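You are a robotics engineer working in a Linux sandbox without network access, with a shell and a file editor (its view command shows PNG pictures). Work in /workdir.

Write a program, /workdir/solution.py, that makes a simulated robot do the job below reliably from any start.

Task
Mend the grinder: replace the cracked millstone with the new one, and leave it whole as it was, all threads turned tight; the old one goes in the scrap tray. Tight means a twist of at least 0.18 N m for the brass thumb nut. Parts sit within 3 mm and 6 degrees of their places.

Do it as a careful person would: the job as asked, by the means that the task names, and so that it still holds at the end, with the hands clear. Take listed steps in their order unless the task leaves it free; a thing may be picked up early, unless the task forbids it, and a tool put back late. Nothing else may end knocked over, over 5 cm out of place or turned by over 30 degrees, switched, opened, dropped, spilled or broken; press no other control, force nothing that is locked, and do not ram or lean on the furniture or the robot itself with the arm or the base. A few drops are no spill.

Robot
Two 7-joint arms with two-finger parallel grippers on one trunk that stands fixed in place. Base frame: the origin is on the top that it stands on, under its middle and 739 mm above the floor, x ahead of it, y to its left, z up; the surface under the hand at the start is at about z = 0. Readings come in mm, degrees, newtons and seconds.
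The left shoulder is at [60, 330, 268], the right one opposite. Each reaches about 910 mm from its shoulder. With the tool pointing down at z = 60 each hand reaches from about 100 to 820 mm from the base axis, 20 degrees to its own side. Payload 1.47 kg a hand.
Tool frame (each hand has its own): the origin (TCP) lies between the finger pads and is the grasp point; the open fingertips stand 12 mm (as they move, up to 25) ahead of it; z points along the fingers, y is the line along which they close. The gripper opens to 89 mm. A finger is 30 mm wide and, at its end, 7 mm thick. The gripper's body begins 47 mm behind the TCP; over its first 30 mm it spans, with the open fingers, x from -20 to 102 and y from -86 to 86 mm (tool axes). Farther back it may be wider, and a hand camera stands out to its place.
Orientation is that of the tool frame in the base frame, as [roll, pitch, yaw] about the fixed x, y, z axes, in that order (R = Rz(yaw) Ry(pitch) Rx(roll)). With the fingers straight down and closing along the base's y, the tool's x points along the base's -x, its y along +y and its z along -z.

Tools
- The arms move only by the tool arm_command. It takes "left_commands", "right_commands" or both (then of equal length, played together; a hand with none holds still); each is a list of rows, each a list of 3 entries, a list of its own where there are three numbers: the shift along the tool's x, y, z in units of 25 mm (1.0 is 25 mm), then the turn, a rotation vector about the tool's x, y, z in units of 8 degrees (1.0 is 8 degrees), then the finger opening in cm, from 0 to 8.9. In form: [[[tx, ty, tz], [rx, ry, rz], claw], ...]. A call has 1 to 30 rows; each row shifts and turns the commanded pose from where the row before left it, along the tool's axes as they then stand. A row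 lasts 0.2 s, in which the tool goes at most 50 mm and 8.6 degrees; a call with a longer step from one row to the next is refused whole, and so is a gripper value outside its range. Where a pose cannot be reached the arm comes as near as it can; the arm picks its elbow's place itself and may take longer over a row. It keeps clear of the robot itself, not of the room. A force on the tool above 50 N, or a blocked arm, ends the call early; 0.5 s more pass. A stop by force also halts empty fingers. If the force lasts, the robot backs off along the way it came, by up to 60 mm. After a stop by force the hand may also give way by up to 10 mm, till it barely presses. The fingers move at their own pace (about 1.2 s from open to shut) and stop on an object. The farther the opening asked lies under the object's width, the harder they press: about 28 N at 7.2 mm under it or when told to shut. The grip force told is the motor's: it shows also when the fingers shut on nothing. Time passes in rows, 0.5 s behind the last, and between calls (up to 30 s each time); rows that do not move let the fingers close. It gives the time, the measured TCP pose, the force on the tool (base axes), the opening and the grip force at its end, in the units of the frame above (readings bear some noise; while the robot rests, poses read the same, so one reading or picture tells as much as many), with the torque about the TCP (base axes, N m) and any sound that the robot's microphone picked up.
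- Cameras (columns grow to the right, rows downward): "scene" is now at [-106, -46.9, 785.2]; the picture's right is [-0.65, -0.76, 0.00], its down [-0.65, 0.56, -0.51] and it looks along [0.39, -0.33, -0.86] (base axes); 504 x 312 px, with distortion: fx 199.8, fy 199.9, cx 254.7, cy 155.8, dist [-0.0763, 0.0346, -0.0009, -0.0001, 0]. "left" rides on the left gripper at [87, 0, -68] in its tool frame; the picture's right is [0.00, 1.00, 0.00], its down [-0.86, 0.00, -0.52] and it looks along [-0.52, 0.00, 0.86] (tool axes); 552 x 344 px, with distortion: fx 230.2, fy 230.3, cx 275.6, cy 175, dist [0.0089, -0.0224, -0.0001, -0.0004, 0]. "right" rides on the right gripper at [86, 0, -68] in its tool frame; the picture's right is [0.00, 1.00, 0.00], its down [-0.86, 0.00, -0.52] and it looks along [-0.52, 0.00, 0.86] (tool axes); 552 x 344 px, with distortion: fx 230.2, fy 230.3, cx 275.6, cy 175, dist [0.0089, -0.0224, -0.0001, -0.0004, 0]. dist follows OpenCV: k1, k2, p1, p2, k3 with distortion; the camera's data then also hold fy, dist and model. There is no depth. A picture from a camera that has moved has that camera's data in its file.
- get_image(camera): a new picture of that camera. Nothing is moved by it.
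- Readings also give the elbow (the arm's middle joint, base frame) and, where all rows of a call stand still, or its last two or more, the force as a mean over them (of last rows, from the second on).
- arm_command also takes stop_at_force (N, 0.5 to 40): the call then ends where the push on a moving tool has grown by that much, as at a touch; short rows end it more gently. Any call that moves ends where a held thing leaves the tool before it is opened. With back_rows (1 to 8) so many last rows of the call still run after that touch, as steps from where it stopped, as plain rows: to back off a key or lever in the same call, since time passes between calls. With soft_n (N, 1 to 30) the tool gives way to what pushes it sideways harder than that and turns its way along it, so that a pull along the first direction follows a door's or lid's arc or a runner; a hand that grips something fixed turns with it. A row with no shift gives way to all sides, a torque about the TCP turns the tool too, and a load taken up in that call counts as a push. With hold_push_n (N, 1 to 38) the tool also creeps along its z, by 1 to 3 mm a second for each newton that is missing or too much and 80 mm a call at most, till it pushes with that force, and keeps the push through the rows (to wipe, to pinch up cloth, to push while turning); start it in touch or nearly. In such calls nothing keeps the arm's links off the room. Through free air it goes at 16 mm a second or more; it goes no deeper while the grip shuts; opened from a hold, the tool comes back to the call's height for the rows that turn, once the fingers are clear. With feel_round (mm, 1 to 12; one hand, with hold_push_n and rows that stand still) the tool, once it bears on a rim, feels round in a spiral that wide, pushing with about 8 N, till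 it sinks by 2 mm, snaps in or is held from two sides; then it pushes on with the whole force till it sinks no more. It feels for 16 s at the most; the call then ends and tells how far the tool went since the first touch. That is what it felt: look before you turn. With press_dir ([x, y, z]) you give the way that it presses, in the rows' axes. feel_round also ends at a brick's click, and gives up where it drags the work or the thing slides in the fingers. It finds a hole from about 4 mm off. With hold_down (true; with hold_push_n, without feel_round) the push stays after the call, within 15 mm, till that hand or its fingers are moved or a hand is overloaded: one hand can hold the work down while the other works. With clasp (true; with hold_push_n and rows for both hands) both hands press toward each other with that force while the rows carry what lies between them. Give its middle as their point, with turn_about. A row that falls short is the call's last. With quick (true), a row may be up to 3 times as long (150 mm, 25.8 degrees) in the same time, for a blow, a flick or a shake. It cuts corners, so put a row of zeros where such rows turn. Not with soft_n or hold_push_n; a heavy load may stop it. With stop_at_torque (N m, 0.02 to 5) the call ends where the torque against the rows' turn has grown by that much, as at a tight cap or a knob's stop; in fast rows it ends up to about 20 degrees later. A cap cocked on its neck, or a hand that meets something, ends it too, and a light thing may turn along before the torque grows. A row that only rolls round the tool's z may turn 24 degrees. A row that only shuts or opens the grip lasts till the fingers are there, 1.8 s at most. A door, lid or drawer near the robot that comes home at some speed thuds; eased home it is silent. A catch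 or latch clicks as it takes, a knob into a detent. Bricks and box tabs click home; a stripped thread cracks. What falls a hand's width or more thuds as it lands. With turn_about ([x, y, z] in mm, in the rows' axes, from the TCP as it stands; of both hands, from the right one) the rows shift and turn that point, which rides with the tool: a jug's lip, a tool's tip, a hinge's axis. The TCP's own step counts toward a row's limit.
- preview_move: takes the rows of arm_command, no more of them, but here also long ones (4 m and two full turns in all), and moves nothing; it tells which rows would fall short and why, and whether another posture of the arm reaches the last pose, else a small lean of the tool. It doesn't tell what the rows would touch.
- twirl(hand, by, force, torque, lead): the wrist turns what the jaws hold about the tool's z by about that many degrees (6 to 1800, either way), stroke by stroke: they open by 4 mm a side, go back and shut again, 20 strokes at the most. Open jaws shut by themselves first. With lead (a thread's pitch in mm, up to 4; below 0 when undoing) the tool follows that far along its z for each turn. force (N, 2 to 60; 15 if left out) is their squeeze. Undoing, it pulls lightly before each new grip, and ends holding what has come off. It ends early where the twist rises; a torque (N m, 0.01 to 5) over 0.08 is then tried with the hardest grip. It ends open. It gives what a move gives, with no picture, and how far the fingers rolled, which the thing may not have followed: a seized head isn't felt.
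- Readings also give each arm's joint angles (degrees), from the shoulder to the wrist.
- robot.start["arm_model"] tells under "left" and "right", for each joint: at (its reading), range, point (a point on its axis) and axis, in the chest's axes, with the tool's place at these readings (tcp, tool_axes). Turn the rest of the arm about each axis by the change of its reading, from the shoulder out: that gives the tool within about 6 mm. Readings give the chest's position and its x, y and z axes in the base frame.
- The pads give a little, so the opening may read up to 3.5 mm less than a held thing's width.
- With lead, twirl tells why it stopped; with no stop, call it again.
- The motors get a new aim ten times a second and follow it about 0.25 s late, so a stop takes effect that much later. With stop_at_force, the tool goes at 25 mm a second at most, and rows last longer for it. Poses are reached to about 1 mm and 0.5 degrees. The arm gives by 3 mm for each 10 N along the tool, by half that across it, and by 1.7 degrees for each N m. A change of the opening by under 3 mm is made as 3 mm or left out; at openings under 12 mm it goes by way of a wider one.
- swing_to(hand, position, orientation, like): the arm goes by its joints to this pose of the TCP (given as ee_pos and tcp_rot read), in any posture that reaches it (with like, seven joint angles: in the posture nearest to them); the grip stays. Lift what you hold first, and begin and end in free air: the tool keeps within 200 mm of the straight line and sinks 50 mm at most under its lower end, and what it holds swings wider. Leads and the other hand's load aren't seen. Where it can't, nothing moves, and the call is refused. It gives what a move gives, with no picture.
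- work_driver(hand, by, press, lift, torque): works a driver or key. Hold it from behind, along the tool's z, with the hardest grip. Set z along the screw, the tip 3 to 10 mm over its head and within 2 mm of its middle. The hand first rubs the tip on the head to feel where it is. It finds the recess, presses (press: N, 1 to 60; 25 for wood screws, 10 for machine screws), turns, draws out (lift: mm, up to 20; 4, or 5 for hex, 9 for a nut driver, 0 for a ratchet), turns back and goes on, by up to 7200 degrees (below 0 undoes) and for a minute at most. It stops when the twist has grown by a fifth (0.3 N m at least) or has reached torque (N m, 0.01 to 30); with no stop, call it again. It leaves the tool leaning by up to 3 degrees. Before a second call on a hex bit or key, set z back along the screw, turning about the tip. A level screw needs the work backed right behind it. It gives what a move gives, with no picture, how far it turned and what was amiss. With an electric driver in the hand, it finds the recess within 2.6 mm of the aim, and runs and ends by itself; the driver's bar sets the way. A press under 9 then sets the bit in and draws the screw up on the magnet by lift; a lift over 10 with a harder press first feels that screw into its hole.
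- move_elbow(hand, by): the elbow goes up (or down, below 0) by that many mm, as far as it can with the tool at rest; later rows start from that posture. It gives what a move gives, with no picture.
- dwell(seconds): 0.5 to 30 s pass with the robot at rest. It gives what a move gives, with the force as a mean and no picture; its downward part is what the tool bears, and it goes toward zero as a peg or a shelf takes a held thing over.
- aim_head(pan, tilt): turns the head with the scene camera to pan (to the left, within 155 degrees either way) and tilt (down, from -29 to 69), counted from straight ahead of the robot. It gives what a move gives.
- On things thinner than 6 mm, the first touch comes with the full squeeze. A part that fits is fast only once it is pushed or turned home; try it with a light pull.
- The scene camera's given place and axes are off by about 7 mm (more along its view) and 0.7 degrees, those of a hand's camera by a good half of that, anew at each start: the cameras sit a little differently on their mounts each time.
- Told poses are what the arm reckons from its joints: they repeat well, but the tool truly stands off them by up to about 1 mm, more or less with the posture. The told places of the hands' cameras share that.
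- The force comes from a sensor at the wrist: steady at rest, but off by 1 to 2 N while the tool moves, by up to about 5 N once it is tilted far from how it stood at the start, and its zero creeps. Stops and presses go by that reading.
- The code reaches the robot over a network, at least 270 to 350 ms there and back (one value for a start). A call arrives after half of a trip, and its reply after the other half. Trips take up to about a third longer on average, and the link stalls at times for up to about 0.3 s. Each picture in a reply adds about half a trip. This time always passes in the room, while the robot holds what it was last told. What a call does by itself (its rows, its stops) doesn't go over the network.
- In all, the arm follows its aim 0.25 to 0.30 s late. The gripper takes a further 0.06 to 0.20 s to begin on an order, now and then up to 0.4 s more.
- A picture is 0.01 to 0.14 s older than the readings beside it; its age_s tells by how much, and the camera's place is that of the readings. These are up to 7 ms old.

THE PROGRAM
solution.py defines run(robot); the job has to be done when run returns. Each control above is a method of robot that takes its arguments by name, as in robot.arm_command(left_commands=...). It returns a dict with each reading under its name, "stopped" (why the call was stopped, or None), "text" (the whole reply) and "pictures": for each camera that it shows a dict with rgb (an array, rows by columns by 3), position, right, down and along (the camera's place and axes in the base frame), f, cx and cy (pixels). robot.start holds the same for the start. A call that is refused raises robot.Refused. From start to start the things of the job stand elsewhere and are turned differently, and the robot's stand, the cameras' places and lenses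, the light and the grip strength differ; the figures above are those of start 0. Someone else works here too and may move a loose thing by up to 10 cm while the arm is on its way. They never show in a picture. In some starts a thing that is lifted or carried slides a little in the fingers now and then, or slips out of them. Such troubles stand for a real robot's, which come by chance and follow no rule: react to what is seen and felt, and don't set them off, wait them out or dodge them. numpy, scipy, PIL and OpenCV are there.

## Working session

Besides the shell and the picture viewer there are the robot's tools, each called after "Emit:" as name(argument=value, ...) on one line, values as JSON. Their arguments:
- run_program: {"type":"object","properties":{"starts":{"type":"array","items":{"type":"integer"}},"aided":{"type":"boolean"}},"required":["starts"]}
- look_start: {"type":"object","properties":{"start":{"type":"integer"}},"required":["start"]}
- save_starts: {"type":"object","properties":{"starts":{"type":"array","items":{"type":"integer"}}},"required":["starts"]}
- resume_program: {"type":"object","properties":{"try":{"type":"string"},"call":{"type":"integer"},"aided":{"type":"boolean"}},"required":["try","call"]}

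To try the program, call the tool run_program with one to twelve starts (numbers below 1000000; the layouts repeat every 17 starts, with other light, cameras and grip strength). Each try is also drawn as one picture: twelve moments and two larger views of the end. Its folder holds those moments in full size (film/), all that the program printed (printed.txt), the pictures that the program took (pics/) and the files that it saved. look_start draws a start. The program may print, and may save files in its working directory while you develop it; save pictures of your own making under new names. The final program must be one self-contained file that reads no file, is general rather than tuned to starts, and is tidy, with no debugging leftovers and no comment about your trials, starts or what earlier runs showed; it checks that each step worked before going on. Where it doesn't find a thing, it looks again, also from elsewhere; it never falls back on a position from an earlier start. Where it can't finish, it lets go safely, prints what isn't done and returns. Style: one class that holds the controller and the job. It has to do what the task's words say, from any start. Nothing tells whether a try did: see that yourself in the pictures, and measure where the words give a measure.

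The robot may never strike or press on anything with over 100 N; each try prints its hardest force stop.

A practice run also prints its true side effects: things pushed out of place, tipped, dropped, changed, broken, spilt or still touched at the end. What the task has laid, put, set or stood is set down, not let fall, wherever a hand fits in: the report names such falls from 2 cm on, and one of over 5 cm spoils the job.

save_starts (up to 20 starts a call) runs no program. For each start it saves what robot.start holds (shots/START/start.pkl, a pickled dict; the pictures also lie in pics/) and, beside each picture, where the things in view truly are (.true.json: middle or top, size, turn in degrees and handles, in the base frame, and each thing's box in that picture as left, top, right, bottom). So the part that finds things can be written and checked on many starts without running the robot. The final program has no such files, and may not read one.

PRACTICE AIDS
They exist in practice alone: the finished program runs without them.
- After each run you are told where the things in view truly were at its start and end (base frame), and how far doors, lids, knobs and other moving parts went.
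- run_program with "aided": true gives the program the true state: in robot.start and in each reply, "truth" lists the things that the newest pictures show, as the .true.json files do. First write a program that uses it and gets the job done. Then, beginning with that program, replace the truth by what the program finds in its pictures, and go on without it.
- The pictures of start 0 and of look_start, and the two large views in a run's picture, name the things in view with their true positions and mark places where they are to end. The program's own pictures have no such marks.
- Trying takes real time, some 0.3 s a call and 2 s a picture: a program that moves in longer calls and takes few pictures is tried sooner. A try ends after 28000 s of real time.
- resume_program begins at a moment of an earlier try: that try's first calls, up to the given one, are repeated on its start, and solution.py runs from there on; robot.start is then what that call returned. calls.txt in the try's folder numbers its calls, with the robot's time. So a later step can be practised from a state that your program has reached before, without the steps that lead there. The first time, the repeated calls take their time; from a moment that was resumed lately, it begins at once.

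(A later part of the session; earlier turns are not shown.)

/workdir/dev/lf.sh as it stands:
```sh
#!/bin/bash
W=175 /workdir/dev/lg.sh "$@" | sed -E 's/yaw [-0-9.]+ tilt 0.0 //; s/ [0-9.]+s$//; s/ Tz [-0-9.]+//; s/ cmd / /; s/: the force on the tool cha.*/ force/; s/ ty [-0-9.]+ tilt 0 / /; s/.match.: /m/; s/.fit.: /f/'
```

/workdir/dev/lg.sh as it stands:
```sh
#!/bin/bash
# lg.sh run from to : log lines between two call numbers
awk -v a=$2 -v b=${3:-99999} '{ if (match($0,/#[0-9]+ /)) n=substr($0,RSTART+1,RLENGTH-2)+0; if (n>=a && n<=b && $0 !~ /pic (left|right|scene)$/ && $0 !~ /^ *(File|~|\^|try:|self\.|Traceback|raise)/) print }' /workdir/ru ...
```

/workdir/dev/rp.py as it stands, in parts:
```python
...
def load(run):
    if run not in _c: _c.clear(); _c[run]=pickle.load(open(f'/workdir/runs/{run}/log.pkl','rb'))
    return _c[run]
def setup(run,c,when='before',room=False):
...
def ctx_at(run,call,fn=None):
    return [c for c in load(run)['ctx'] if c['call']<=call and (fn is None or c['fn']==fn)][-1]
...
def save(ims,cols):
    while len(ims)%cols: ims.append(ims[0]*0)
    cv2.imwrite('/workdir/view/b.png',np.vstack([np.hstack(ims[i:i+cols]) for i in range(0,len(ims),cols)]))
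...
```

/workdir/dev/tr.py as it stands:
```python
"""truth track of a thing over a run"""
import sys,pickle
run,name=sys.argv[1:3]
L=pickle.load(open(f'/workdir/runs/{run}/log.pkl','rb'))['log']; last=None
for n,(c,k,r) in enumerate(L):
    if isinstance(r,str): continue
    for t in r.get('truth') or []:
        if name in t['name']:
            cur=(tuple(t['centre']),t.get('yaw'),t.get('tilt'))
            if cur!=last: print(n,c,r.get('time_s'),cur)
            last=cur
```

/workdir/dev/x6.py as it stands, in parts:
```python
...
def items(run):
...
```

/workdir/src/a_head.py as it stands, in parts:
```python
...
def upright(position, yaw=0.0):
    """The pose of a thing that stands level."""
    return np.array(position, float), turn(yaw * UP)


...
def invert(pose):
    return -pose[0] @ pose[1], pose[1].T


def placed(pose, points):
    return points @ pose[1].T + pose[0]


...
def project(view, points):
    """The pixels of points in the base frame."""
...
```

```bash
cd /workdir && dev/lf.sh 024_start30 255 345 | grep -v "n=1 " | cut -c1-190; python dev/tr.py 024_start30 nut | sed -n 1,200p | awk '$1>255 && $1<420'; python dev/tr.py 024_start30 crank | awk '$1>235 && $1<420'
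```

```text
 #256 672s l n=10 saf=12 [204.4 118.2 270.7] [90.3 -0.3 0.2] F [-0.7 -0.4 -0.2] op 40.4 
 = locate_base base at [205.7 123.2 1.2] ERR [3.2 -0.8 1.2] {'s': 0.72, 'f': 0.76}
 = locate_top crank at [205.2 123.7 200.2] yaw -89.9 tilt 6.0 ERR [3.4 -0.2 0.2] ty -90.0 tilt 5 {'s': 0.75, 'f': 0.86}
 #258 674s l n=2 saf=12 [204.7 118.4 275.6] [90.3 -0.4 -0.4] F [-0.6 -0.1 0. ] op 40.4 
> pick nut 
 > choose_grip nut 
 = grip left [370.2 221.4 26.8 340. 0. ] 36 21
 #259 679s l n=19 [371. 220.1 97.5] [-20. -0.1 -0. ] F [-1. 0.1 0. ] op 46.4 
 = locate nut at [369.9 220.6 0. ] ERR [-0.6 1.5 0. ] {'s': 0.98, 'f': 0.92}
 #261 684s l n=16 saf=4.0 [370.2 218.8 25.9] [-20.1 -0.1 0.1] F [-0.7 -0.1 -0.3] op 46.4 
 !! locate LookupError("the nut isn't where it was") {'s': 0.16, 'f': 0.23}
> back_off 
 #264 689s l n=15 saf=12 [370.7 219. 97.2] [-20. -0.2 -0. ] F [-0.9 0. -0.2] op 46.4 
> regain 
 > seek nut 
 #265 692s l n=7 [350. 219. 269.8] [0. -19. -0.1] F [-0.7 -0.5 -0.7] op 88.8 
 = find nut at [373. 311. 0.] ERR [1. 1. 0.] {'s': 0.99}
> pick nut 
 > choose_grip nut 
 = grip left [373. 311. 26.8 0. 0. ] 35 21
 #267 696s l n=7 [373. 310.1 95.9] [-0.1 0.3 -0.2] F [-0.4 -0.2 -0.2] op 47.2 
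 = locate nut at [372.2 311.7 0. ] ERR [0.2 1.7 0. ] {'s': 0.94, 'f': 0.91}
 #269 701s l n=15 saf=4.0 [372.4 309.6 26.8] [-0.2 -0.3 0.3] F [-0.6 0. 0. ] op 47.2 
 = locate nut at [371.9 312.1 0. ] ERR [-0.1 2.1 0. ] {'s': 0.96, 'f': 0.7}
 #272 707s l n=14 saf=12 [372.4 308.9 96.7] [-0.2 -0. -0.2] F [-0.7 -0.1 -0.9] op 28.1 
> put_on nut
 #273 709s l n=17 [351. 253.5 176.1] [6.9 -0.3 -0.1] F [-0.8 0. 0. ] op 0.0 STOP row 6 : the held thing left the tool; 
 !! put_on LookupError('the nut slipped out of the fingers') 
> back_off 
> regain 
 > seek nut 
 #275 713s l n=5 [331.1 246.8 269.8] [19.8 -19.1 -0.1] F [-0.4 -0.1 -0.2] op 88.4 
 = find nut at [278.2 329.7 13.6] yaw -12.0 tilt 90.0 ERR [-0.3 2.2 0.6] ty 60.0 tilt 90 {'s': 0.7}
> pick nut 
 > choose_grip nut 
 = grip left [288.4 327.5 31.4 -12. 28. ] 40 22
 #277 718s l n=11 [288.4 325. 101.1] [-11.8 28.1 0. ] F [-0.6 -0.1 0.2] op 46.4 
 = locate nut at [277.1 334.8 13.6] yaw -35.4 tilt 90.0 ERR [-4.2 3.4 0.6] ty 60.0 tilt 90 {'s': 0.73, 'f': 0.69}
> pick nut 
 > choose_grip nut 
 = grip left [285.6 328.7 31.4 -35.4 28. ] 40 21
 #279 720s l n=5 [286.3 328. 101.1] [-35.4 28.1 0.2] F [-0.3 -0.1 0.3] op 46.4 
 = locate nut at [277.3 334.5 13.6] yaw -35.0 tilt 90.0 ERR [-4.8 1.3 0.6] ty 60.0 tilt 90 {'s': 0.74, 'f': 0.68}
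 #281 725s l n=16 saf=4.0 [286.1 327.2 31.1] [-35.3 27.7 0. ] F [-0.6 -0.2 0.4] op 46.4 
 = locate nut at [280.4 333.2 13.6] yaw -34.7 tilt 90.0 ERR [-1.6 2.2 0.6] ty 60.0 tilt 90 {'s': 0.78, 'f': 0.48}
 #285 732s l n=14 saf=12 [288.7 327. 101.5] [-34.6 28.1 0.1] F [-0.7 -0.2 -0.5] op 26.0 
> park nut
 > set_down -10.53439376243387 nut
 #286 741s l n=17 [474.2 251.3 82.7] [-10.6 -56.2 0.2] F [-1.3 -0.3 -0.8] op 26.0 
 #287 742s move_elbow l by=200 [474.3 251.3 82.3] [-10.6 -56.1 0.2] F [-1. -0.4 -0.7] op 26.0 
 left hand out of reach, approached as far as the arm can: row 1
 = locate_load nut at [489.7 249.8 70.4] yaw -11.0 tilt 5.8 ERR [-1.8 1.4 -0.6] ty 102.0 tilt 174 {'s': 0.82, 'f': 0.51} off [-1. 0.1 20.2] lean -56.0
 #289 745s l n=2 saf=8 [474.4 252.4 55.9] [-10.6 -56. -0.3] F [-1. -0.1 -1. ] op 26.0 
 #290 749s l n=29 saf=2 [474.2 251.4 26. ] [-10. -56.1 0.2] F [-0.8 -0.2 0.4] op 26.0 STOP row 17 : force
 #292 754s l n=15 saf=12 [473.7 251.1 96.2] [-10.1 -56.1 0.2] F [-0.9 -0.1 -0.3] op 41.2 
 = locate nut at [490.8 249.2 0. ] ERR [-1.4 1. -15. ] ty 102.0 tilt 174 {'s': 0.97, 'f': 0.71}
> pick nut 
 > choose_grip nut 
 = grip left [490.8 249.2 26.8 350. 0. ] 40 22
 #294 760s l n=13 [491.9 247.6 96.3] [-10.3 0.2 -0.3] F [-1.1 -0.1 0.5] op 47.2 
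 = locate nut at [493.6 249.2 0. ] ERR [1.4 1.5 -15. ] ty 102.0 tilt 174 {'s': 0.96, 'f': 0.61}
 #296 764s l n=15 saf=4.0 [493.1 247.7 26.5] [-9.9 0.1 0.2] F [-0.9 0. 0.2] op 47.2 
 = locate nut at [494.5 249.4 0. ] ERR [2.2 1.8 -15. ] ty 102.0 tilt 174 {'s': 0.79, 'f': 0.4}
 #300 771s l n=14 saf=12 [495.2 248.9 96.3] [-9.8 0.1 0.2] F [-0.7 -0.2 -0.4] op 26.0 
> put_on nut
 #301 776s l n=18 [204.3 122. 287.8] [32.7 -0. -0.3] F [-0.7 -0.1 -0.5] op 26.0 
 #302 778s move_elbow l by=200 [205.3 122.2 288. ] [32.8 -0.3 0.1] F [-0.6 0. -0.5] op 26.0 
 left hand out of reach, approached as far as the arm can: row 1
 = locate_load nut at [205.2 123.2 261.3] ERR [4.4 1. 0.3] ty 145.0 tilt 180 {'s': 0.71, 'f': 0.53} off [-0.1 0. 27.2] lean 0.1
 = locate_base base at [207.1 121.2 1. ] ERR [2.4 -0.1 1. ] {'s': 0.75, 'f': 0.79}
 > feel_in nut
 #304 783s l n=18 saf=2 [207.5 119.9 244.8] [33.3 0.4 -0. ] F [-0.6 0. 0.5] op 26.0 STOP row 17 : force
 #305 785s l n=9 hold_push_n=3 [207.3 119.9 244.8] [-141.9 -0.5 0.1] F [-0.6 0.8 3.1] op 26.0 
 #306 788s l n=10 saf=4 [207.4 119.8 249.6] [-141.5 -0.5 0.1] F [-0.6 -0.2 -0.5] op 26.0 
 !! put_on LookupError("the nut's thread didn't take") 
> back_off nut
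 #307 790s l n=3 saf=12 [207.2 120.5 260. ] [-141.5 -0.5 0.1] F [-0.8 -0.2 -0.7] op 26.0 
> put_on nut
 #308 794s l n=16 [207. 119.6 275. ] [-54.1 -0.4 -0.2] F [-0.9 0.1 -0.5] op 26.0 
 #309 798s l n=15 [207.4 120.7 289.3] [32.8 0.3 -0.2] F [-0.8 -0.2 -0.3] op 26.0 
 = locate_load nut at [207. 121.7 262. ] ERR [4.6 1.5 0. ] ty 145.0 tilt 180 {'s': 0.73, 'f': 0.48} off [-0.2 -0. 27.3] lean -0.0
 = locate_base base at [207.3 121. 1.4] ERR [2.5 -0.4 1.4] {'s': 0.75, 'f': 0.79}
 > feel_in nut
 #311 803s l n=19 saf=2 [207.8 119.6 244.8] [33.2 -0.1 0.1] F [-0.6 -0.1 0.4] op 26.0 STOP row 18 : force
 #312 806s l n=9 hold_push_n=3 [204.2 117.9 241. ] [-142.1 -0.4 0.3] F [-12.2 -5.2 1.2] op 26.0 
 #313 807s l n=10 saf=4 [203.5 118.4 239.8] [-142.5 -0.6 0.2] F [-0.8 -0.2 -0.6] op 26.0 STOP row 3 : force
 #315 812s l n=10 saf=12 [203.9 118.3 285.6] [-142.4 -0.6 0.2] F [-0.9 -0.2 0.1] op 47.2 
 = locate_base base at [203.6 122. 1.1] ERR [-0.1 -2.4 1.1] {'s': 0.72, 'f': 0.76}
 = locate_top nut at [203.3 119.9 213.7] ERR [1.4 -0.9 1.7] ty -29.0 tilt 175 {'s': 0.71, 'f': 0.48}
> screw_down 
 > approach 
 #318 818s l n=16 [204.3 120.9 288.8] [-55.3 -0.4 -0. ] F [-1. -0.2 0.1] op 47.2 
 = locate_base base at [205.2 119.7 1. ] ERR [0.4 0. 1. ] {'s': 0.75, 'f': 0.83}
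 = locate_top nut at [205.3 119.6 212. ] ERR [0.5 0.1 -0. ] ty -29.0 tilt 175 {'s': 0.78, 'f': 0.64}
 #320 822s l n=12 saf=4.0 [205.4 118.3 237.7] [-55.3 -0.2 0. ] F [-1. 0. 0.3] op 47.2 
 #321 824s l n=5 [205.5 117.8 238.1] [29.8 -0. 0.1] F [-1. -0.2 0.1] op 39.2 
 #324 830s l n=10 stop_at_torque=0.08 [205.5 119.6 238.6] [-145.1 0.1 0.2] F [-0.9 4.6 0.8] op 26.0 
 #326 834s l n=9 [205.6 118.8 238.8] [30. -0. -0.] F [-1. -0.2 0.1] op 38.4 
 #329 840s l n=10 stop_at_torque=0.08 [205.6 119.6 238.4] [-145.6 0.3 0.3] F [-1.7 3.2 0.8] op 26.0 
 #331 844s l n=9 [205.4 118.2 238.4] [30. 0.1 -0.1] F [-0.9 0.1 0.1] op 38.4 
 #334 850s l n=10 stop_at_torque=0.08 [205.6 119.5 237.7] [-145.4 0.1 0.1] F [-0.6 3.5 0.5] op 26.0 
 #336 854s l n=9 [206.1 118.4 238.5] [30.1 0. -0.1] F [-0.7 0.1 -0.1] op 38.4 
 #339 860s l n=10 stop_at_torque=0.08 [205.7 119.8 237.6] [-145.5 0.5 0.1] F [-0.8 6.5 2. ] op 26.0 
 #341 864s l n=9 [205. 118.3 238.3] [30.2 -0.1 0.1] F [-0.9 0. 0.3] op 38.4 
 #344 870s l n=10 stop_at_torque=0.08 [206. 119.4 237.7] [-145.7 -0. 0.2] F [-1.8 3.7 1.3] op 26.0 
261 arm_command 683.9 ((372.0, 310.0, 8.0), 2.0, 0)
271 arm_command 702.9 ((372.0, 309.0, 8.0), 2.0, 0)
272 arm_command 706.6 ((371.0, 308.0, 78.0), 2.0, 1)
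273 arm_command 708.6 ((287.0, 326.0, 13.0), 60.0, 90)
284 arm_command 728.3 ((288.0, 327.0, 13.0), 57.0, 90)
285 arm_command 731.9 ((287.0, 328.0, 83.0), 57.0, 90)
286 arm_command 740.9 ((492.0, 248.0, 79.0), 102.0, 174)
289 arm_command 744.6 ((492.0, 249.0, 52.0), 102.0, 174)
290 arm_command 748.8 ((492.0, 248.0, 23.0), 102.0, 174)
299 arm_command 767.3 ((491.0, 249.0, 8.0), 102.0, 180)
300 arm_command 771.0 ((491.0, 249.0, 78.0), 102.0, 180)
301 arm_command 775.7 ((201.0, 120.0, 269.0), 144.0, 180)
302 move_elbow 777.6 ((202.0, 120.0, 269.0), 145.0, 180)
304 arm_command 782.7 ((204.0, 118.0, 226.0), 145.0, 180)
305 arm_command 785.4 ((210.0, 122.0, 226.0), -30.0, 179)
306 arm_command 788.2 ((209.0, 122.0, 231.0), -30.0, 179)
307 arm_command 789.7 ((209.0, 122.0, 241.0), -30.0, 179)
308 arm_command 793.9 ((204.0, 122.0, 256.0), 58.0, 179)
309 arm_command 797.8 ((204.0, 118.0, 270.0), 145.0, 180)
311 arm_command 803.1 ((204.0, 117.0, 226.0), 145.0, 180)
312 arm_command 806.0 ((206.0, 120.0, 222.0), -30.0, 179)
313 arm_command 807.4 ((206.0, 120.0, 221.0), -31.0, 179)
314 arm_command 808.8 ((205.0, 120.0, 220.0), -29.0, 175)
323 arm_command 826.5 ((205.0, 119.0, 220.0), -33.0, 176)
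324 arm_command 829.5 ((205.0, 120.0, 220.0), 147.0, 177)
325 arm_command 831.4 ((205.0, 119.0, 220.0), 150.0, 175)
328 arm_command 836.8 ((205.0, 119.0, 220.0), 147.0, 179)
329 arm_command 839.8 ((205.0, 119.0, 220.0), -33.0, 179)
330 arm_command 841.7 ((205.0, 119.0, 220.0), -32.0, 175)
333 arm_command 847.3 ((205.0, 119.0, 220.0), -33.0, 179)
334 arm_command 850.1 ((205.0, 119.0, 220.0), 147.0, 179)
335 arm_command 851.6 ((205.0, 119.0, 220.0), 148.0, 175)
338 arm_command 857.0 ((205.0, 119.0, 220.0), 147.0, 177)
339 arm_command 859.9 ((205.0, 119.0, 220.0), -33.0, 178)
340 arm_command 861.8 ((205.0, 119.0, 220.0), -29.0, 175)
343 arm_command 867.2 ((205.0, 119.0, 220.0), -35.0, 180)
344 arm_command 870.2 ((205.0, 119.0, 220.0), 145.0, 180)
345 arm_command 872.1 ((205.0, 119.0, 220.0), 147.0, 175)
348 arm_command 877.5 ((205.0, 119.0, 220.0), 147.0, 177)
349 arm_command 880.7 ((205.0, 119.0, 220.0), -33.0, 177)
350 arm_command 882.6 ((205.0, 119.0, 220.0), -29.0, 175)
353 arm_command 888.0 ((205.0, 119.0, 220.0), -34.0, 179)
354 arm_command 890.9 ((205.0, 119.0, 220.0), 147.0, 179)
355 arm_command 892.8 ((205.0, 119.0, 220.0), 148.0, 175)
358 arm_command 898.2 ((205.0, 119.0, 220.0), 146.0, 178)
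359 arm_command 901.3 ((205.0, 119.0, 221.0), -33.0, 178)
360 arm_command 902.7 ((205.0, 119.0, 220.0), -32.0, 175)
363 arm_command 908.1 ((205.0, 119.0, 220.0), -33.0, 179)
364 arm_command 911.0 ((205.0, 119.0, 220.0), 148.0, 179)
365 arm_command 912.9 ((205.0, 119.0, 220.0), 147.0, 175)
368 arm_command 918.3 ((205.0, 119.0, 220.0), 147.0, 177)
369 arm_command 921.6 ((205.0, 119.0, 220.0), -33.0, 178)
370 arm_command 923.5 ((205.0, 119.0, 220.0), -32.0, 175)
373 arm_command 928.9 ((205.0, 119.0, 220.0), -32.0, 178)
374 arm_command 931.8 ((205.0, 119.0, 220.0), 148.0, 178)
375 arm_command 933.6 ((205.0, 119.0, 220.0), 147.0, 175)
378 arm_command 939.0 ((205.0, 119.0, 220.0), 148.0, 178)
379 arm_command 941.9 ((205.0, 119.0, 221.0), -33.0, 178)
380 arm_command 943.6 ((205.0, 119.0, 220.0), -32.0, 175)
383 arm_command 949.0 ((205.0, 119.0, 220.0), -33.0, 176)
384 arm_command 952.6 ((205.0, 119.0, 221.0), 148.0, 177)
385 arm_command 954.1 ((205.0, 119.0, 220.0), 149.0, 175)
388 arm_command 959.3 ((205.0, 119.0, 220.0), 147.0, 178)
389 arm_command 963.0 ((205.0, 119.0, 220.0), -33.0, 179)
390 arm_command 964.5 ((205.0, 119.0, 220.0), -32.0, 175)
393 arm_command 969.9 ((205.0, 119.0, 220.0), -33.0, 177)
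394 arm_command 973.1 ((205.0, 119.0, 220.0), 147.0, 178)
395 arm_command 974.6 ((205.0, 119.0, 220.0), 149.0, 175)
398 arm_command 980.0 ((205.0, 119.0, 220.0), 147.0, 179)
399 arm_command 983.2 ((205.0, 119.0, 220.0), -33.0, 179)
400 arm_command 985.1 ((205.0, 119.0, 220.0), -32.0, 175)
403 arm_command 990.6 ((205.0, 119.0, 220.0), -32.0, 179)
404 arm_command 993.5 ((205.0, 119.0, 221.0), 147.0, 179)
405 arm_command 995.0 ((205.0, 119.0, 220.0), 150.0, 175)
408 arm_command 1000.4 ((205.0, 119.0, 220.0), 147.0, 178)
409 arm_command 1003.7 ((205.0, 119.0, 220.0), -33.0, 178)
410 arm_command 1005.6 ((205.0, 119.0, 220.0), -33.0, 175)
413 arm_command 1011.0 ((205.0, 119.0, 220.0), -34.0, 176)
414 arm_command 1013.8 ((205.0, 119.0, 220.0), 146.0, 177)
415 arm_command 1015.7 ((205.0, 119.0, 220.0), 148.0, 175)
418 arm_command 1020.9 ((205.0, 119.0, 220.0), 147.0, 177)
419 arm_command 1023.8 ((205.0, 119.0, 221.0), -33.0, 177)
246 arm_command 639.0 ((484.0, 247.0, 20.0), -53.0, 0)
247 arm_command 642.7 ((483.0, 248.0, 90.0), -53.0, 0)
248 arm_command 647.3 ((207.0, 79.0, 270.0), -90.0, 0)
249 get_image None ((207.0, 80.0, 270.0), -90.0, 0)
250 arm_command 650.8 ((206.0, 85.0, 238.0), -90.0, 0)
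251 arm_command 651.9 ((206.0, 85.0, 241.0), -90.0, 0)
252 arm_command 655.0 ((205.0, 83.0, 230.0), -91.0, 0)
253 arm_command 656.7 ((205.0, 83.0, 229.0), -90.0, 0)
254 arm_command 667.9 ((205.0, 82.0, 219.0), -90.0, 1)
255 arm_command 669.4 ((205.0, 81.0, 216.0), -90.0, 5)
312 arm_command 806.0 ((205.0, 81.0, 217.0), -90.0, 5)
313 arm_command 807.4 ((205.0, 81.0, 216.0), -90.0, 5)
324 arm_command 829.5 ((203.0, 82.0, 218.0), -94.0, 2)
325 arm_command 831.4 ((205.0, 81.0, 216.0), -90.0, 5)
329 arm_command 839.8 ((204.0, 81.0, 217.0), -92.0, 3)
330 arm_command 841.7 ((205.0, 81.0, 216.0), -90.0, 5)
333 arm_command 847.3 ((205.0, 81.0, 217.0), -90.0, 4)
334 arm_command 850.1 ((206.0, 81.0, 216.0), -90.0, 5)
338 arm_command 857.0 ((205.0, 81.0, 216.0), -90.0, 5)
339 arm_command 859.9 ((202.0, 82.0, 218.0), -95.0, 1)
340 arm_command 861.8 ((205.0, 81.0, 216.0), -90.0, 5)
343 arm_command 867.2 ((205.0, 81.0, 216.0), -91.0, 4)
344 arm_command 870.2 ((205.0, 81.0, 216.0), -90.0, 5)
349 arm_command 880.7 ((203.0, 82.0, 218.0), -94.0, 2)
350 arm_command 882.6 ((205.0, 81.0, 216.0), -90.0, 5)
359 arm_command 901.3 ((206.0, 81.0, 216.0), -90.0, 5)
363 arm_command 908.1 ((205.0, 81.0, 217.0), -90.0, 4)
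364 arm_command 911.0 ((206.0, 81.0, 216.0), -90.0, 5)
368 arm_command 918.3 ((205.0, 81.0, 216.0), -90.0, 5)
369 arm_command 921.6 ((203.0, 81.0, 217.0), -93.0, 3)
370 arm_command 923.5 ((205.0, 81.0, 216.0), -90.0, 5)
374 arm_command 931.8 ((205.0, 81.0, 217.0), -91.0, 4)
375 arm_command 933.6 ((206.0, 81.0, 216.0), -90.0, 5)
378 arm_command 939.0 ((205.0, 81.0, 216.0), -90.0, 5)
379 arm_command 941.9 ((206.0, 81.0, 216.0), -90.0, 5)
384 arm_command 952.6 ((205.0, 81.0, 217.0), -91.0, 4)
385 arm_command 954.1 ((205.0, 81.0, 216.0), -90.0, 5)
388 arm_command 959.3 ((205.0, 81.0, 216.0), -90.0, 4)
389 arm_command 963.0 ((205.0, 81.0, 216.0), -91.0, 5)
390 arm_command 964.5 ((206.0, 81.0, 216.0), -90.0, 5)
393 arm_command 969.9 ((205.0, 81.0, 216.0), -90.0, 5)
394 arm_command 973.1 ((203.0, 81.0, 218.0), -93.0, 3)
395 arm_command 974.6 ((205.0, 81.0, 216.0), -90.0, 5)
398 arm_command 980.0 ((205.0, 81.0, 217.0), -91.0, 4)
399 arm_command 983.2 ((204.0, 81.0, 217.0), -92.0, 3)
400 arm_command 985.1 ((205.0, 81.0, 216.0), -90.0, 5)
410 arm_command 1005.6 ((206.0, 81.0, 216.0), -90.0, 5)
414 arm_command 1013.8 ((204.0, 81.0, 217.0), -92.0, 3)
415 arm_command 1015.7 ((205.0, 81.0, 216.0), -90.0, 5)
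419 arm_command 1023.8 ((205.0, 81.0, 217.0), -91.0, 4)
```

```bash
cd /workdir && export OMP_NUM_THREADS=1 OPENBLAS_NUM_THREADS=1 && cat > dev/tl.py <<'EOF'
"""tilt history (only big changes) of all parts in runs"""
import sys,pickle,glob,os
for run in sorted(sum([glob.glob(f'/workdir/runs/{a}*') for a in sys.argv[1:]],[])):
    if not os.path.exists(run+'/log.pkl'): continue
    L=pickle.load(open(run+'/log.pkl','rb')); L=L['log'] if isinstance(L,dict) else L; last={}; out=[]
    for n,e in enumerate(L):
        r=e[-1]
        if not isinstance(r,dict): continue
        for t in r.get('truth') or []:
            k=t['name']; v=t.get('tilt')
            if v is None: continue
            if abs(v-last.get(k,0))>25: out.append(f"#{n} {k.split()[-2][:3]}{k.split()[-1][:5]} {v}"); last[k]=v
    if out: print(os.path.basename(run),' | '.join(out[:12]))
EOF
python dev/tl.py 01 02
```

```text
010_start1 #31 grihoppe 65
018_start2 #113 gricrank 77Traceback (most recent call last):
  File "/workdir/dev/tl.py", line 5, in <module>
    L=pickle.load(open(run+'/log.pkl','rb')); L=L['log'] if isinstance(L,dict) else L; last={}; out=[]
EOFError: Ran out of input
```

```bash
cd /workdir && export OMP_NUM_THREADS=1 OPENBLAS_NUM_THREADS=1 && python dev/tl.py 019 022 024; python - <<'EOF'
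import pickle
L=pickle.load(open('/workdir/runs/024_start24/log.pkl','rb'))['log']
seen={}
for n,(c,k,r) in enumerate(L):
    if isinstance(r,dict):
        for t in r.get('truth') or []:
            if 'stone' in t['name'] and 'cover' not in t['name']: seen[t['name']]=(n,t)
for k,v in seen.items(): print(v)
EOF
dev/lf.sh 024_start24 186 200 | grep -v "n=1 " | cut -c1-170;  dev/lf.sh 024_start28 139 146 | grep -v "n=1 " | cut -c1-170; dev/lf.sh 024_start19 157 165 | grep -v "n=1 " | cut -c1-170
```

```text
024_start30 #273 thunut 90 | #286 thunut 174
(347, {'name': 'new millstone', 'centre': [166.0, -161.0, 94.0], 'size': [58.0, 58.0, 18.0], 'yaw': -8.0, 'tilt': 0, 'foot_top_z': [85.0, 103.0]})
(347, {'name': 'grey runner stone', 'centre': [166.0, -161.0, 112.0], 'size': [58.0, 58.0, 18.0], 'yaw': -52.0, 'tilt': 0, 'foot_top_z': [103.0, 121.0]})
(347, {'name': 'cracked millstone', 'centre': [323.0, -488.0, 13.0], 'size': [58.0, 58.0, 18.0], 'yaw': -134.0, 'tilt': 0, 'foot_top_z': [4.0, 22.0]})
 = locate runner stone at [519.7 11.9 0. ] ERR [-0.3 -0.7 0. ] {'s': 0.73, 'f': 0.66}
 #188 467s r n=14 saf=12 [519.1 12.3 59.2] [99.8 38.1 0.2] F [-0.3 -0.1 -0.5] op 26.5 STOP row 6 : the held thing left the tool;
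 !! pick LookupError('the runner stone slipped out of the fingers') 
> back_off 
 #190 471s r n=8 saf=12 [519.1 12. 96.1] [99.8 38.1 0.2] F [-0.2 0.1 -0.3] op 77.6 
> regain 
 > seek runner stone 
 #191 474s r n=11 [523.2 -7.6 270.2] [100.1 -18.9 -0.1] F [-0.1 0.1 -0.3] op 88.4 
 = find runner stone at [519. 13. 0.] ERR [0.5 3. 0. ] {'s': 0.95}
> pick runner stone 
 > choose_grip runner stone 
 = grip right [519. 13. 29.9 120. 38. ] 26 18
 #193 479s r n=11 [519.3 13.4 101.1] [120. 37.8 0.1] F [-0.4 0.4 -0.1] op 77.6 
 = locate runner stone at [521.1 13.3 0. ] ERR [0.7 0.6 0. ] {'s': 0.77, 'f': 0.74}
 #195 484s r n=16 saf=4.0 [519.9 13.6 29.4] [120. 38. -0.3] F [-0.3 0.2 -0.2] op 77.6 
 = locate runner stone at [523.1 12.2 0. ] ERR [-1.2 -0.6 0. ] {'s': 0.73, 'f': 0.72}
 #199 492s r n=15 saf=12 [522.3 12.5 100.9] [120.1 38. 0.5] F [-0.3 0.2 -1.7] op 57.2 
> put_on runner stone
 #200 498s r n=25 [165.8 -157.7 263.5] [58.1 37.8 -0.1] F [-0.4 0. -1.2] op 57.2 
 #139 334s l n=11 saf=4.0 [207. 118.8 132. ] [-25.1 38. 0.1] F [0.6 -0.5 -1.3] op 77.6 
 #141 340s l n=27 saf=12 [206.4 119. 180.9] [-25.4 38.2 0.2] F [-1.5 0.4 -0.1] op 11.6 STOP row 11 : the held thing left the tool;
 !! take_off LookupError('the runner stone slipped out of the fingers') 
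> back_off 
 #143 346s l n=18 saf=12 [205.9 119.3 271.6] [-25.4 38. 0.2] F [0.3 -0.2 -1.1] op 77.6 
> regain 
 > approach 
 #144 348s l n=3 [206. 119.5 261.2] [-25.4 38.4 -0.2] F [0.3 -0.4 -0.9] op 77.6 
 = locate_base base at [207.5 118.5 0.3] ERR [2.9 -0.3 0.3] {'s': 0.72, 'f': 0.58}
 = locate_top runner stone at [207.3 117.6 103.3] ERR [3.1 -1.1 0.3] {'s': 0.66, 'f': 0.77}
 #146 353s l n=18 saf=4.0 [207.1 119.1 178.3] [-25.4 37.7 -0. ] F [0.4 -0.4 -1.2] op 77.6 
 #157 369s r n=11 saf=4.0 [165.7 -158.2 120.4] [58.5 37.9 -0. ] F [1.8 0.2 0.4] op 77.7 
 #159 376s r n=30 saf=12 [166.2 -157.2 214.1] [58.5 38. -0.1] F [1.5 -0.1 0.1] op 40.7 STOP row 20 : the held thing left the tool
 !! take_off LookupError('the cracked millstone slipped out of the fingers') 
> back_off 
 #161 381s r n=12 saf=12 [165.8 -157.7 272.5] [58.5 37.9 0. ] F [1.4 -0.1 -0.1] op 78.1 
> regain 
 > approach 
 #162 383s r n=3 [166. -157.6 268.6] [58.6 38. -0. ] F [1.5 -0.3 0.6] op 78.1 
 = locate_base base at [166. -155.9 -0.2] ERR [2.7 1.6 -0.2] {'s': 0.69, 'f': 0.73}
 = locate_top cracked millstone at [166.2 -156. 84.8] ERR [2.2 2.3 -0.2] {'s': 0.67, 'f': 0.77}
 #164 389s r n=22 saf=4.0 [166. -155.3 167.6] [58.5 38. -0. ] F [1.5 -0.3 0.2] op 78.1 
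 = locate_base base at [165.8 -157. -2. ] ERR [1.6 1.2 -2. ] {'s': 0.68, 'f': 0.72}
 = locate_top cracked millstone at [166.2 -159. 83. ] ERR [-0.4 0.7 -2. ] {'s': 0.64, 'f': 0.54}
 > back_off 
```

View /workdir/runs/024_start30/film.png

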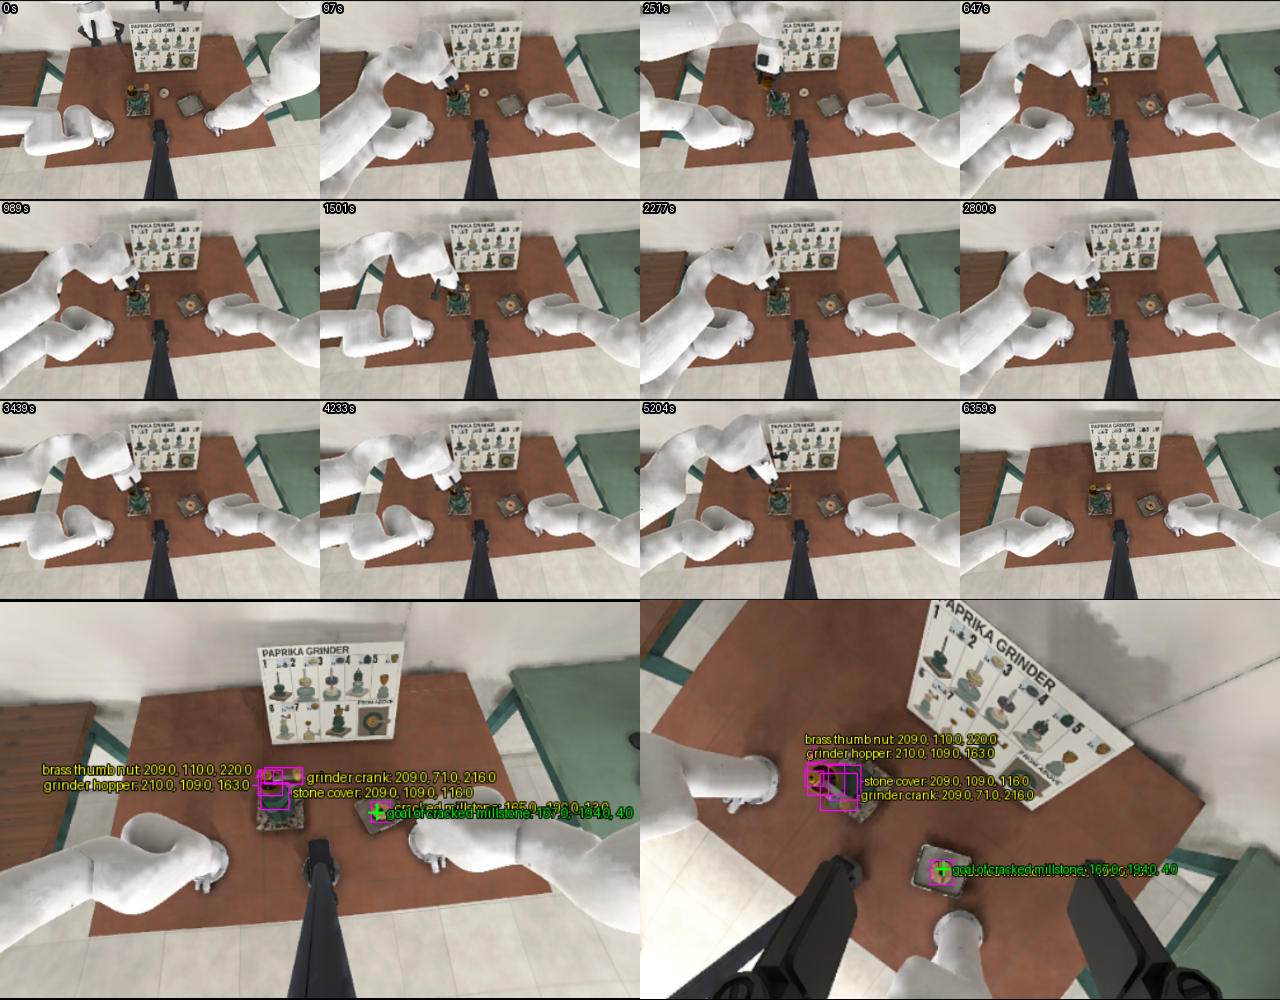

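```bash
cd /workdir && export OMP_NUM_THREADS=1 OPENBLAS_NUM_THREADS=1 && python - <<'EOF'
import pickle
L=pickle.load(open('/workdir/runs/024_start5/log.pkl','rb'))['log']
for n,(c,k,r) in enumerate(L):
    if n<164 or c=='get_image' or isinstance(r,str): continue
    if n in (166,170,176,182,184,191) or '50' in (r['stopped'] or ''):
        ex=[l for l in r['text'].split('\n') if l and not l.startswith(('left_','right_','chest','head','time_s','truth'))]
        h='right' if 'right_commands' in k else 'left'
        print(n,h,r[h+'_ee_pos'],r[h+'_joint angles'],' | '.join(ex)[:330])
EOF
grep "= grip" runs/024_start5/log.txt | sed -n 1,30p | awk '{$1=$1};1' | paste - - - | cut -c1-220
```

```text
166 right [138.6, -236.5, 98.4] [32.9, -40.6, -3.9, 173.2, 9.2, 73.5, 19.8] right hand out of reach, approached as far as the arm can: row 3 (row 3: the arm would meet the robot's body; short by 5.0 mm and 0.0 degrees) | right joints allow a turn about the tool's z of: [110.0, -110.0]
170 right [125.4, -227.8, 32.7] [64.8, -23.5, 11.2, 176.9, -7.2, 52.1, -15.9] right joints allow a turn about the tool's z of: [80.0, -10.0] | stopped in row 16 (right hand): the force on the tool changed by as much as was asked; the commanded pose now lies on the row's line, as far along as the tool got
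176 right [140.4, -237.3, 94.7] [46.0, -27.5, -21.7, 167.4, 4.5, 73.6, -159.0] right hand out of reach, approached as far as the arm can: row 3 (row 3: the arm would meet the robot's body; short by 4.0 mm and 0.0 degrees) | right joints allow a turn about the tool's z of: [20.0, -80.0]
182 right [137.7, -235.8, 32.9] [1.9, -26.8, 39.8, 174.9, 32.4, 58.9, -2.5] right joints allow a turn about the tool's z of: [0.0, -90.0] | stopped in row 15 (right hand): the force on the tool changed by as much as was asked; the commanded pose now lies on the row's line, as far along as the tool got
184 right [137.7, -236.0, 40.1] [2.4, -29.3, 39.0, 174.7, 32.1, 61.5, -2.4] right hand out of reach, approached as far as the arm can: row 3 (row 3: the arm would meet the robot's body; short by 5.0 mm and 0.0 degrees) | right joints allow a turn about the tool's z of: [0.0, -90.0]
191 right [137.1, -235.9, 58.9] [-2.4, -38.2, 44.0, 173.6, 35.1, 70.8, -5.7] right hand out of reach, approached as far as the arm can: row 10 (row 10: the arm would meet the robot's body; short by 5.0 mm and 0.0 degrees) | right joints allow a turn about the tool's z of: [0.0, -90.0]
228 right [139.3, -236.3, 35.0] [10.7, -24.7, 28.7, 175.1, 26.2, 57.0, 2.3] right joints allow a turn about the tool's z of: [0.0, -90.0] | stops so far: 1, the hardest at 50 N | stopped in row 15 (right hand): the force on the tool passed its limit at 50 N (the readings are from after the stop); the commanded pose is now the measured one
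= grip right [ 139.9 -235.9 28.8 6. 28. ] 3 -1	= grip right [ 126.1 -226.7 28.8 96. 28. ] -3 -7	= grip right [ 139. -238.2 28.9 186. -38. ] 0 -11
= grip right [ 138.7 -237.1 28.8 12. 28. ] 4 -11	= grip right [ 126.1 -227.5 28.8 96. 28. ] -3 -19	= grip right [ 138. -236.2 28.8 12. 28. ] 4 -23
= grip right [ 139.2 -237.1 28.9 186. -38. ] -1 -24	= grip right [ 139.9 -238.2 28.9 186. -38. ] 0 -35	= grip right [ 138.6 -237.3 28.8 12. 28. ] 4 -35
= grip right [ 125.9 -227.4 28.8 96. 28. ] -2 -31	= grip right [ 125.9 -227.4 28.8 96. 28. ] -2 -43	= grip right [ 137.8 -236.1 28.8 12. 28. ] 4 -47
= grip right [ 139.2 -237.1 28.9 186. -38. ] -1 -48	= grip right [ 125.9 -227.4 28.8 96. 28. ] -2 -55	= grip right [ 137.8 -236.1 28.8 12. 28. ] 4 -59
= grip right [ 141.3 -237.9 28.9 180. -38. ] -1 -60	= grip right [ 140. -238.4 28.9 186. -38. ] 0 -71	= grip right [ 138.7 -237.2 28.8 12. 28. ] 4 -71
= grip right [ 126.1 -227.4 28.8 96. 28. ] -3 -67	= grip right [ 125.8 -228.3 28.8 96. 28. ] -2 -79	= grip right [ 139. -238.1 28.9 186. -38. ] 0 -83
= grip right [ 138.6 -237.1 28.8 12. 28. ] 4 -83	= grip right [ 125.9 -227.6 28.8 96. 28. ] -2 -91	= grip right [ 139.1 -238.1 28.9 186. -38. ] 0 -95
```

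```bash
cd /workdir && export OMP_NUM_THREADS=1 OPENBLAS_NUM_THREADS=1 && python - <<'EOF'
exec(open('/workdir/dev/rp.py').read().split("if __name__")[0])
L=load('024_start5')['log']
ims=[L[n][2]['pictures']['right']['rgb'][::-1,::-1,::-1].copy() for n in (165,169,175,181)]
save(ims,2)
EOF
```

```text
(no output)
```

View /workdir/view/b.png

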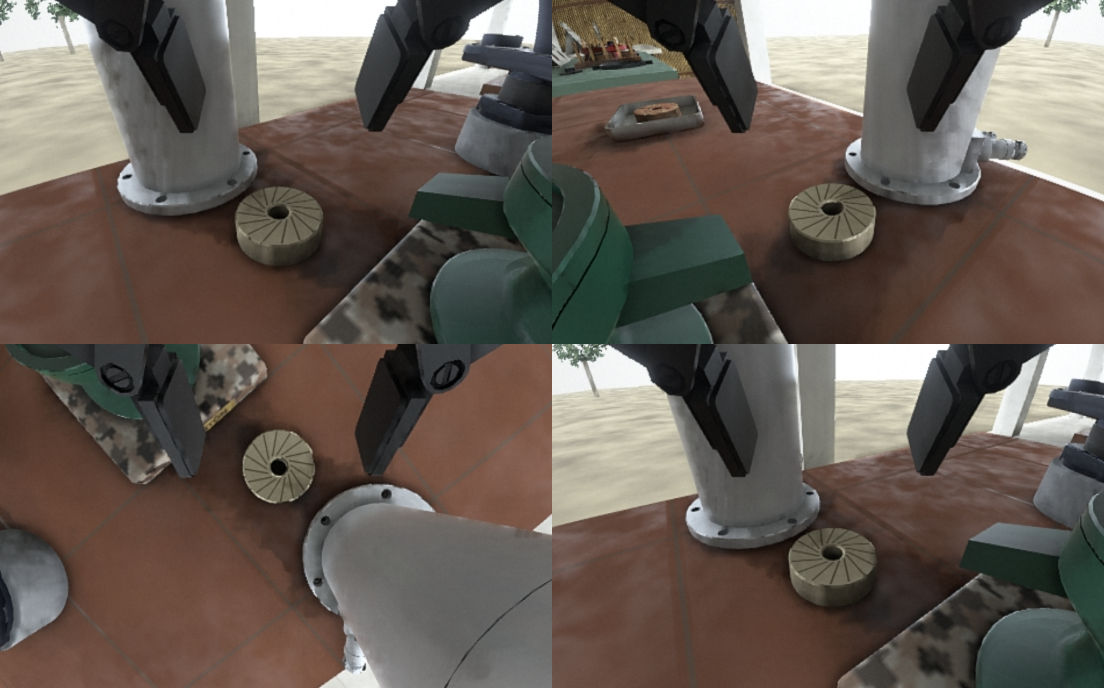

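```bash
cd /workdir && export OMP_NUM_THREADS=1 OPENBLAS_NUM_THREADS=1 && cat > /tmp/k.py <<'EOF'
exec(open('/workdir/dev/rp.py').read().split("if __name__")[0])
from scipy.optimize import least_squares
run='024_start5'
V={n:setup(run,ctx_at(run,n,'locate'))[1] for n in (165,169,181)}
base=upright([201,-124,0],-45)
def tri(obs):
    f=lambda p:np.concatenate([project(V[n],p)-(np.array([551,343])-uv) for n,uv in obs])
    r=least_squares(f,[141,-184,70.]); return placed(invert(base),r.x),np.abs(r.fun).max()
print(tri([(165,(414,197)),(169,(169,214)),(181,(413,218))]))
print(tri([(165,(430,173)),(169,(193,254)),(181,(429,191))]))
def on(n,uv,x):
    f=lambda p:project(V[n],placed(base,np.array([x,p[0],p[1]])))-(np.array([551,343])-uv)
    return least_squares(f,[-60,70.]).x
for x in (8,10,12): print(x,[on(165,uv,x) for uv in [(414,197),(410,218),(503,199),(505,229)]],[on(169,uv,-x) for uv in [(193,254),(198,279),(78,268),(76,318)]])
EOF
python /tmp/k.py; ls runs/024_start5/ shots 2>/dev/null | head -30
```

```text
(array([ 14. , -64.7,  59.9]), np.float64(10.017169964911147))
(array([ -8. , -67.4,  60.2]), np.float64(7.862035168669223))
8 [array([-66.3,  59.2]), array([-64.8,  48.2]), array([-41.3,  73.2]), array([-36.7,  63.1])] [array([-66.7,  59.9]), array([-66.1,  47.6]), array([-42.5,  74.1]), array([-36.4,  59.5])]
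10 [array([-65.8,  60.4]), array([-64.3,  49.7]), array([-41.3,  74.2]), array([-36.8,  64.3])] [array([-66.3,  62.1]), array([-65.7,  50.4]), array([-43. ,  75.8]), array([-37.1,  61.8])]
12 [array([-65.3,  61.7]), array([-63.8,  51.2]), array([-41.3,  75.2]), array([-36.9,  65.5])] [array([-66. ,  64.4]), array([-65.4,  53.1]), array([-43.5,  77.5]), array([-37.9,  64.1])]
runs/024_start5/:
calls.txt
film
film.png
log.pkl
log.txt
pics
printed.txt
solution.py

shots:
0
1
10
11
12
13
14
15
16
2
3
4
5
6
7
8
9
```

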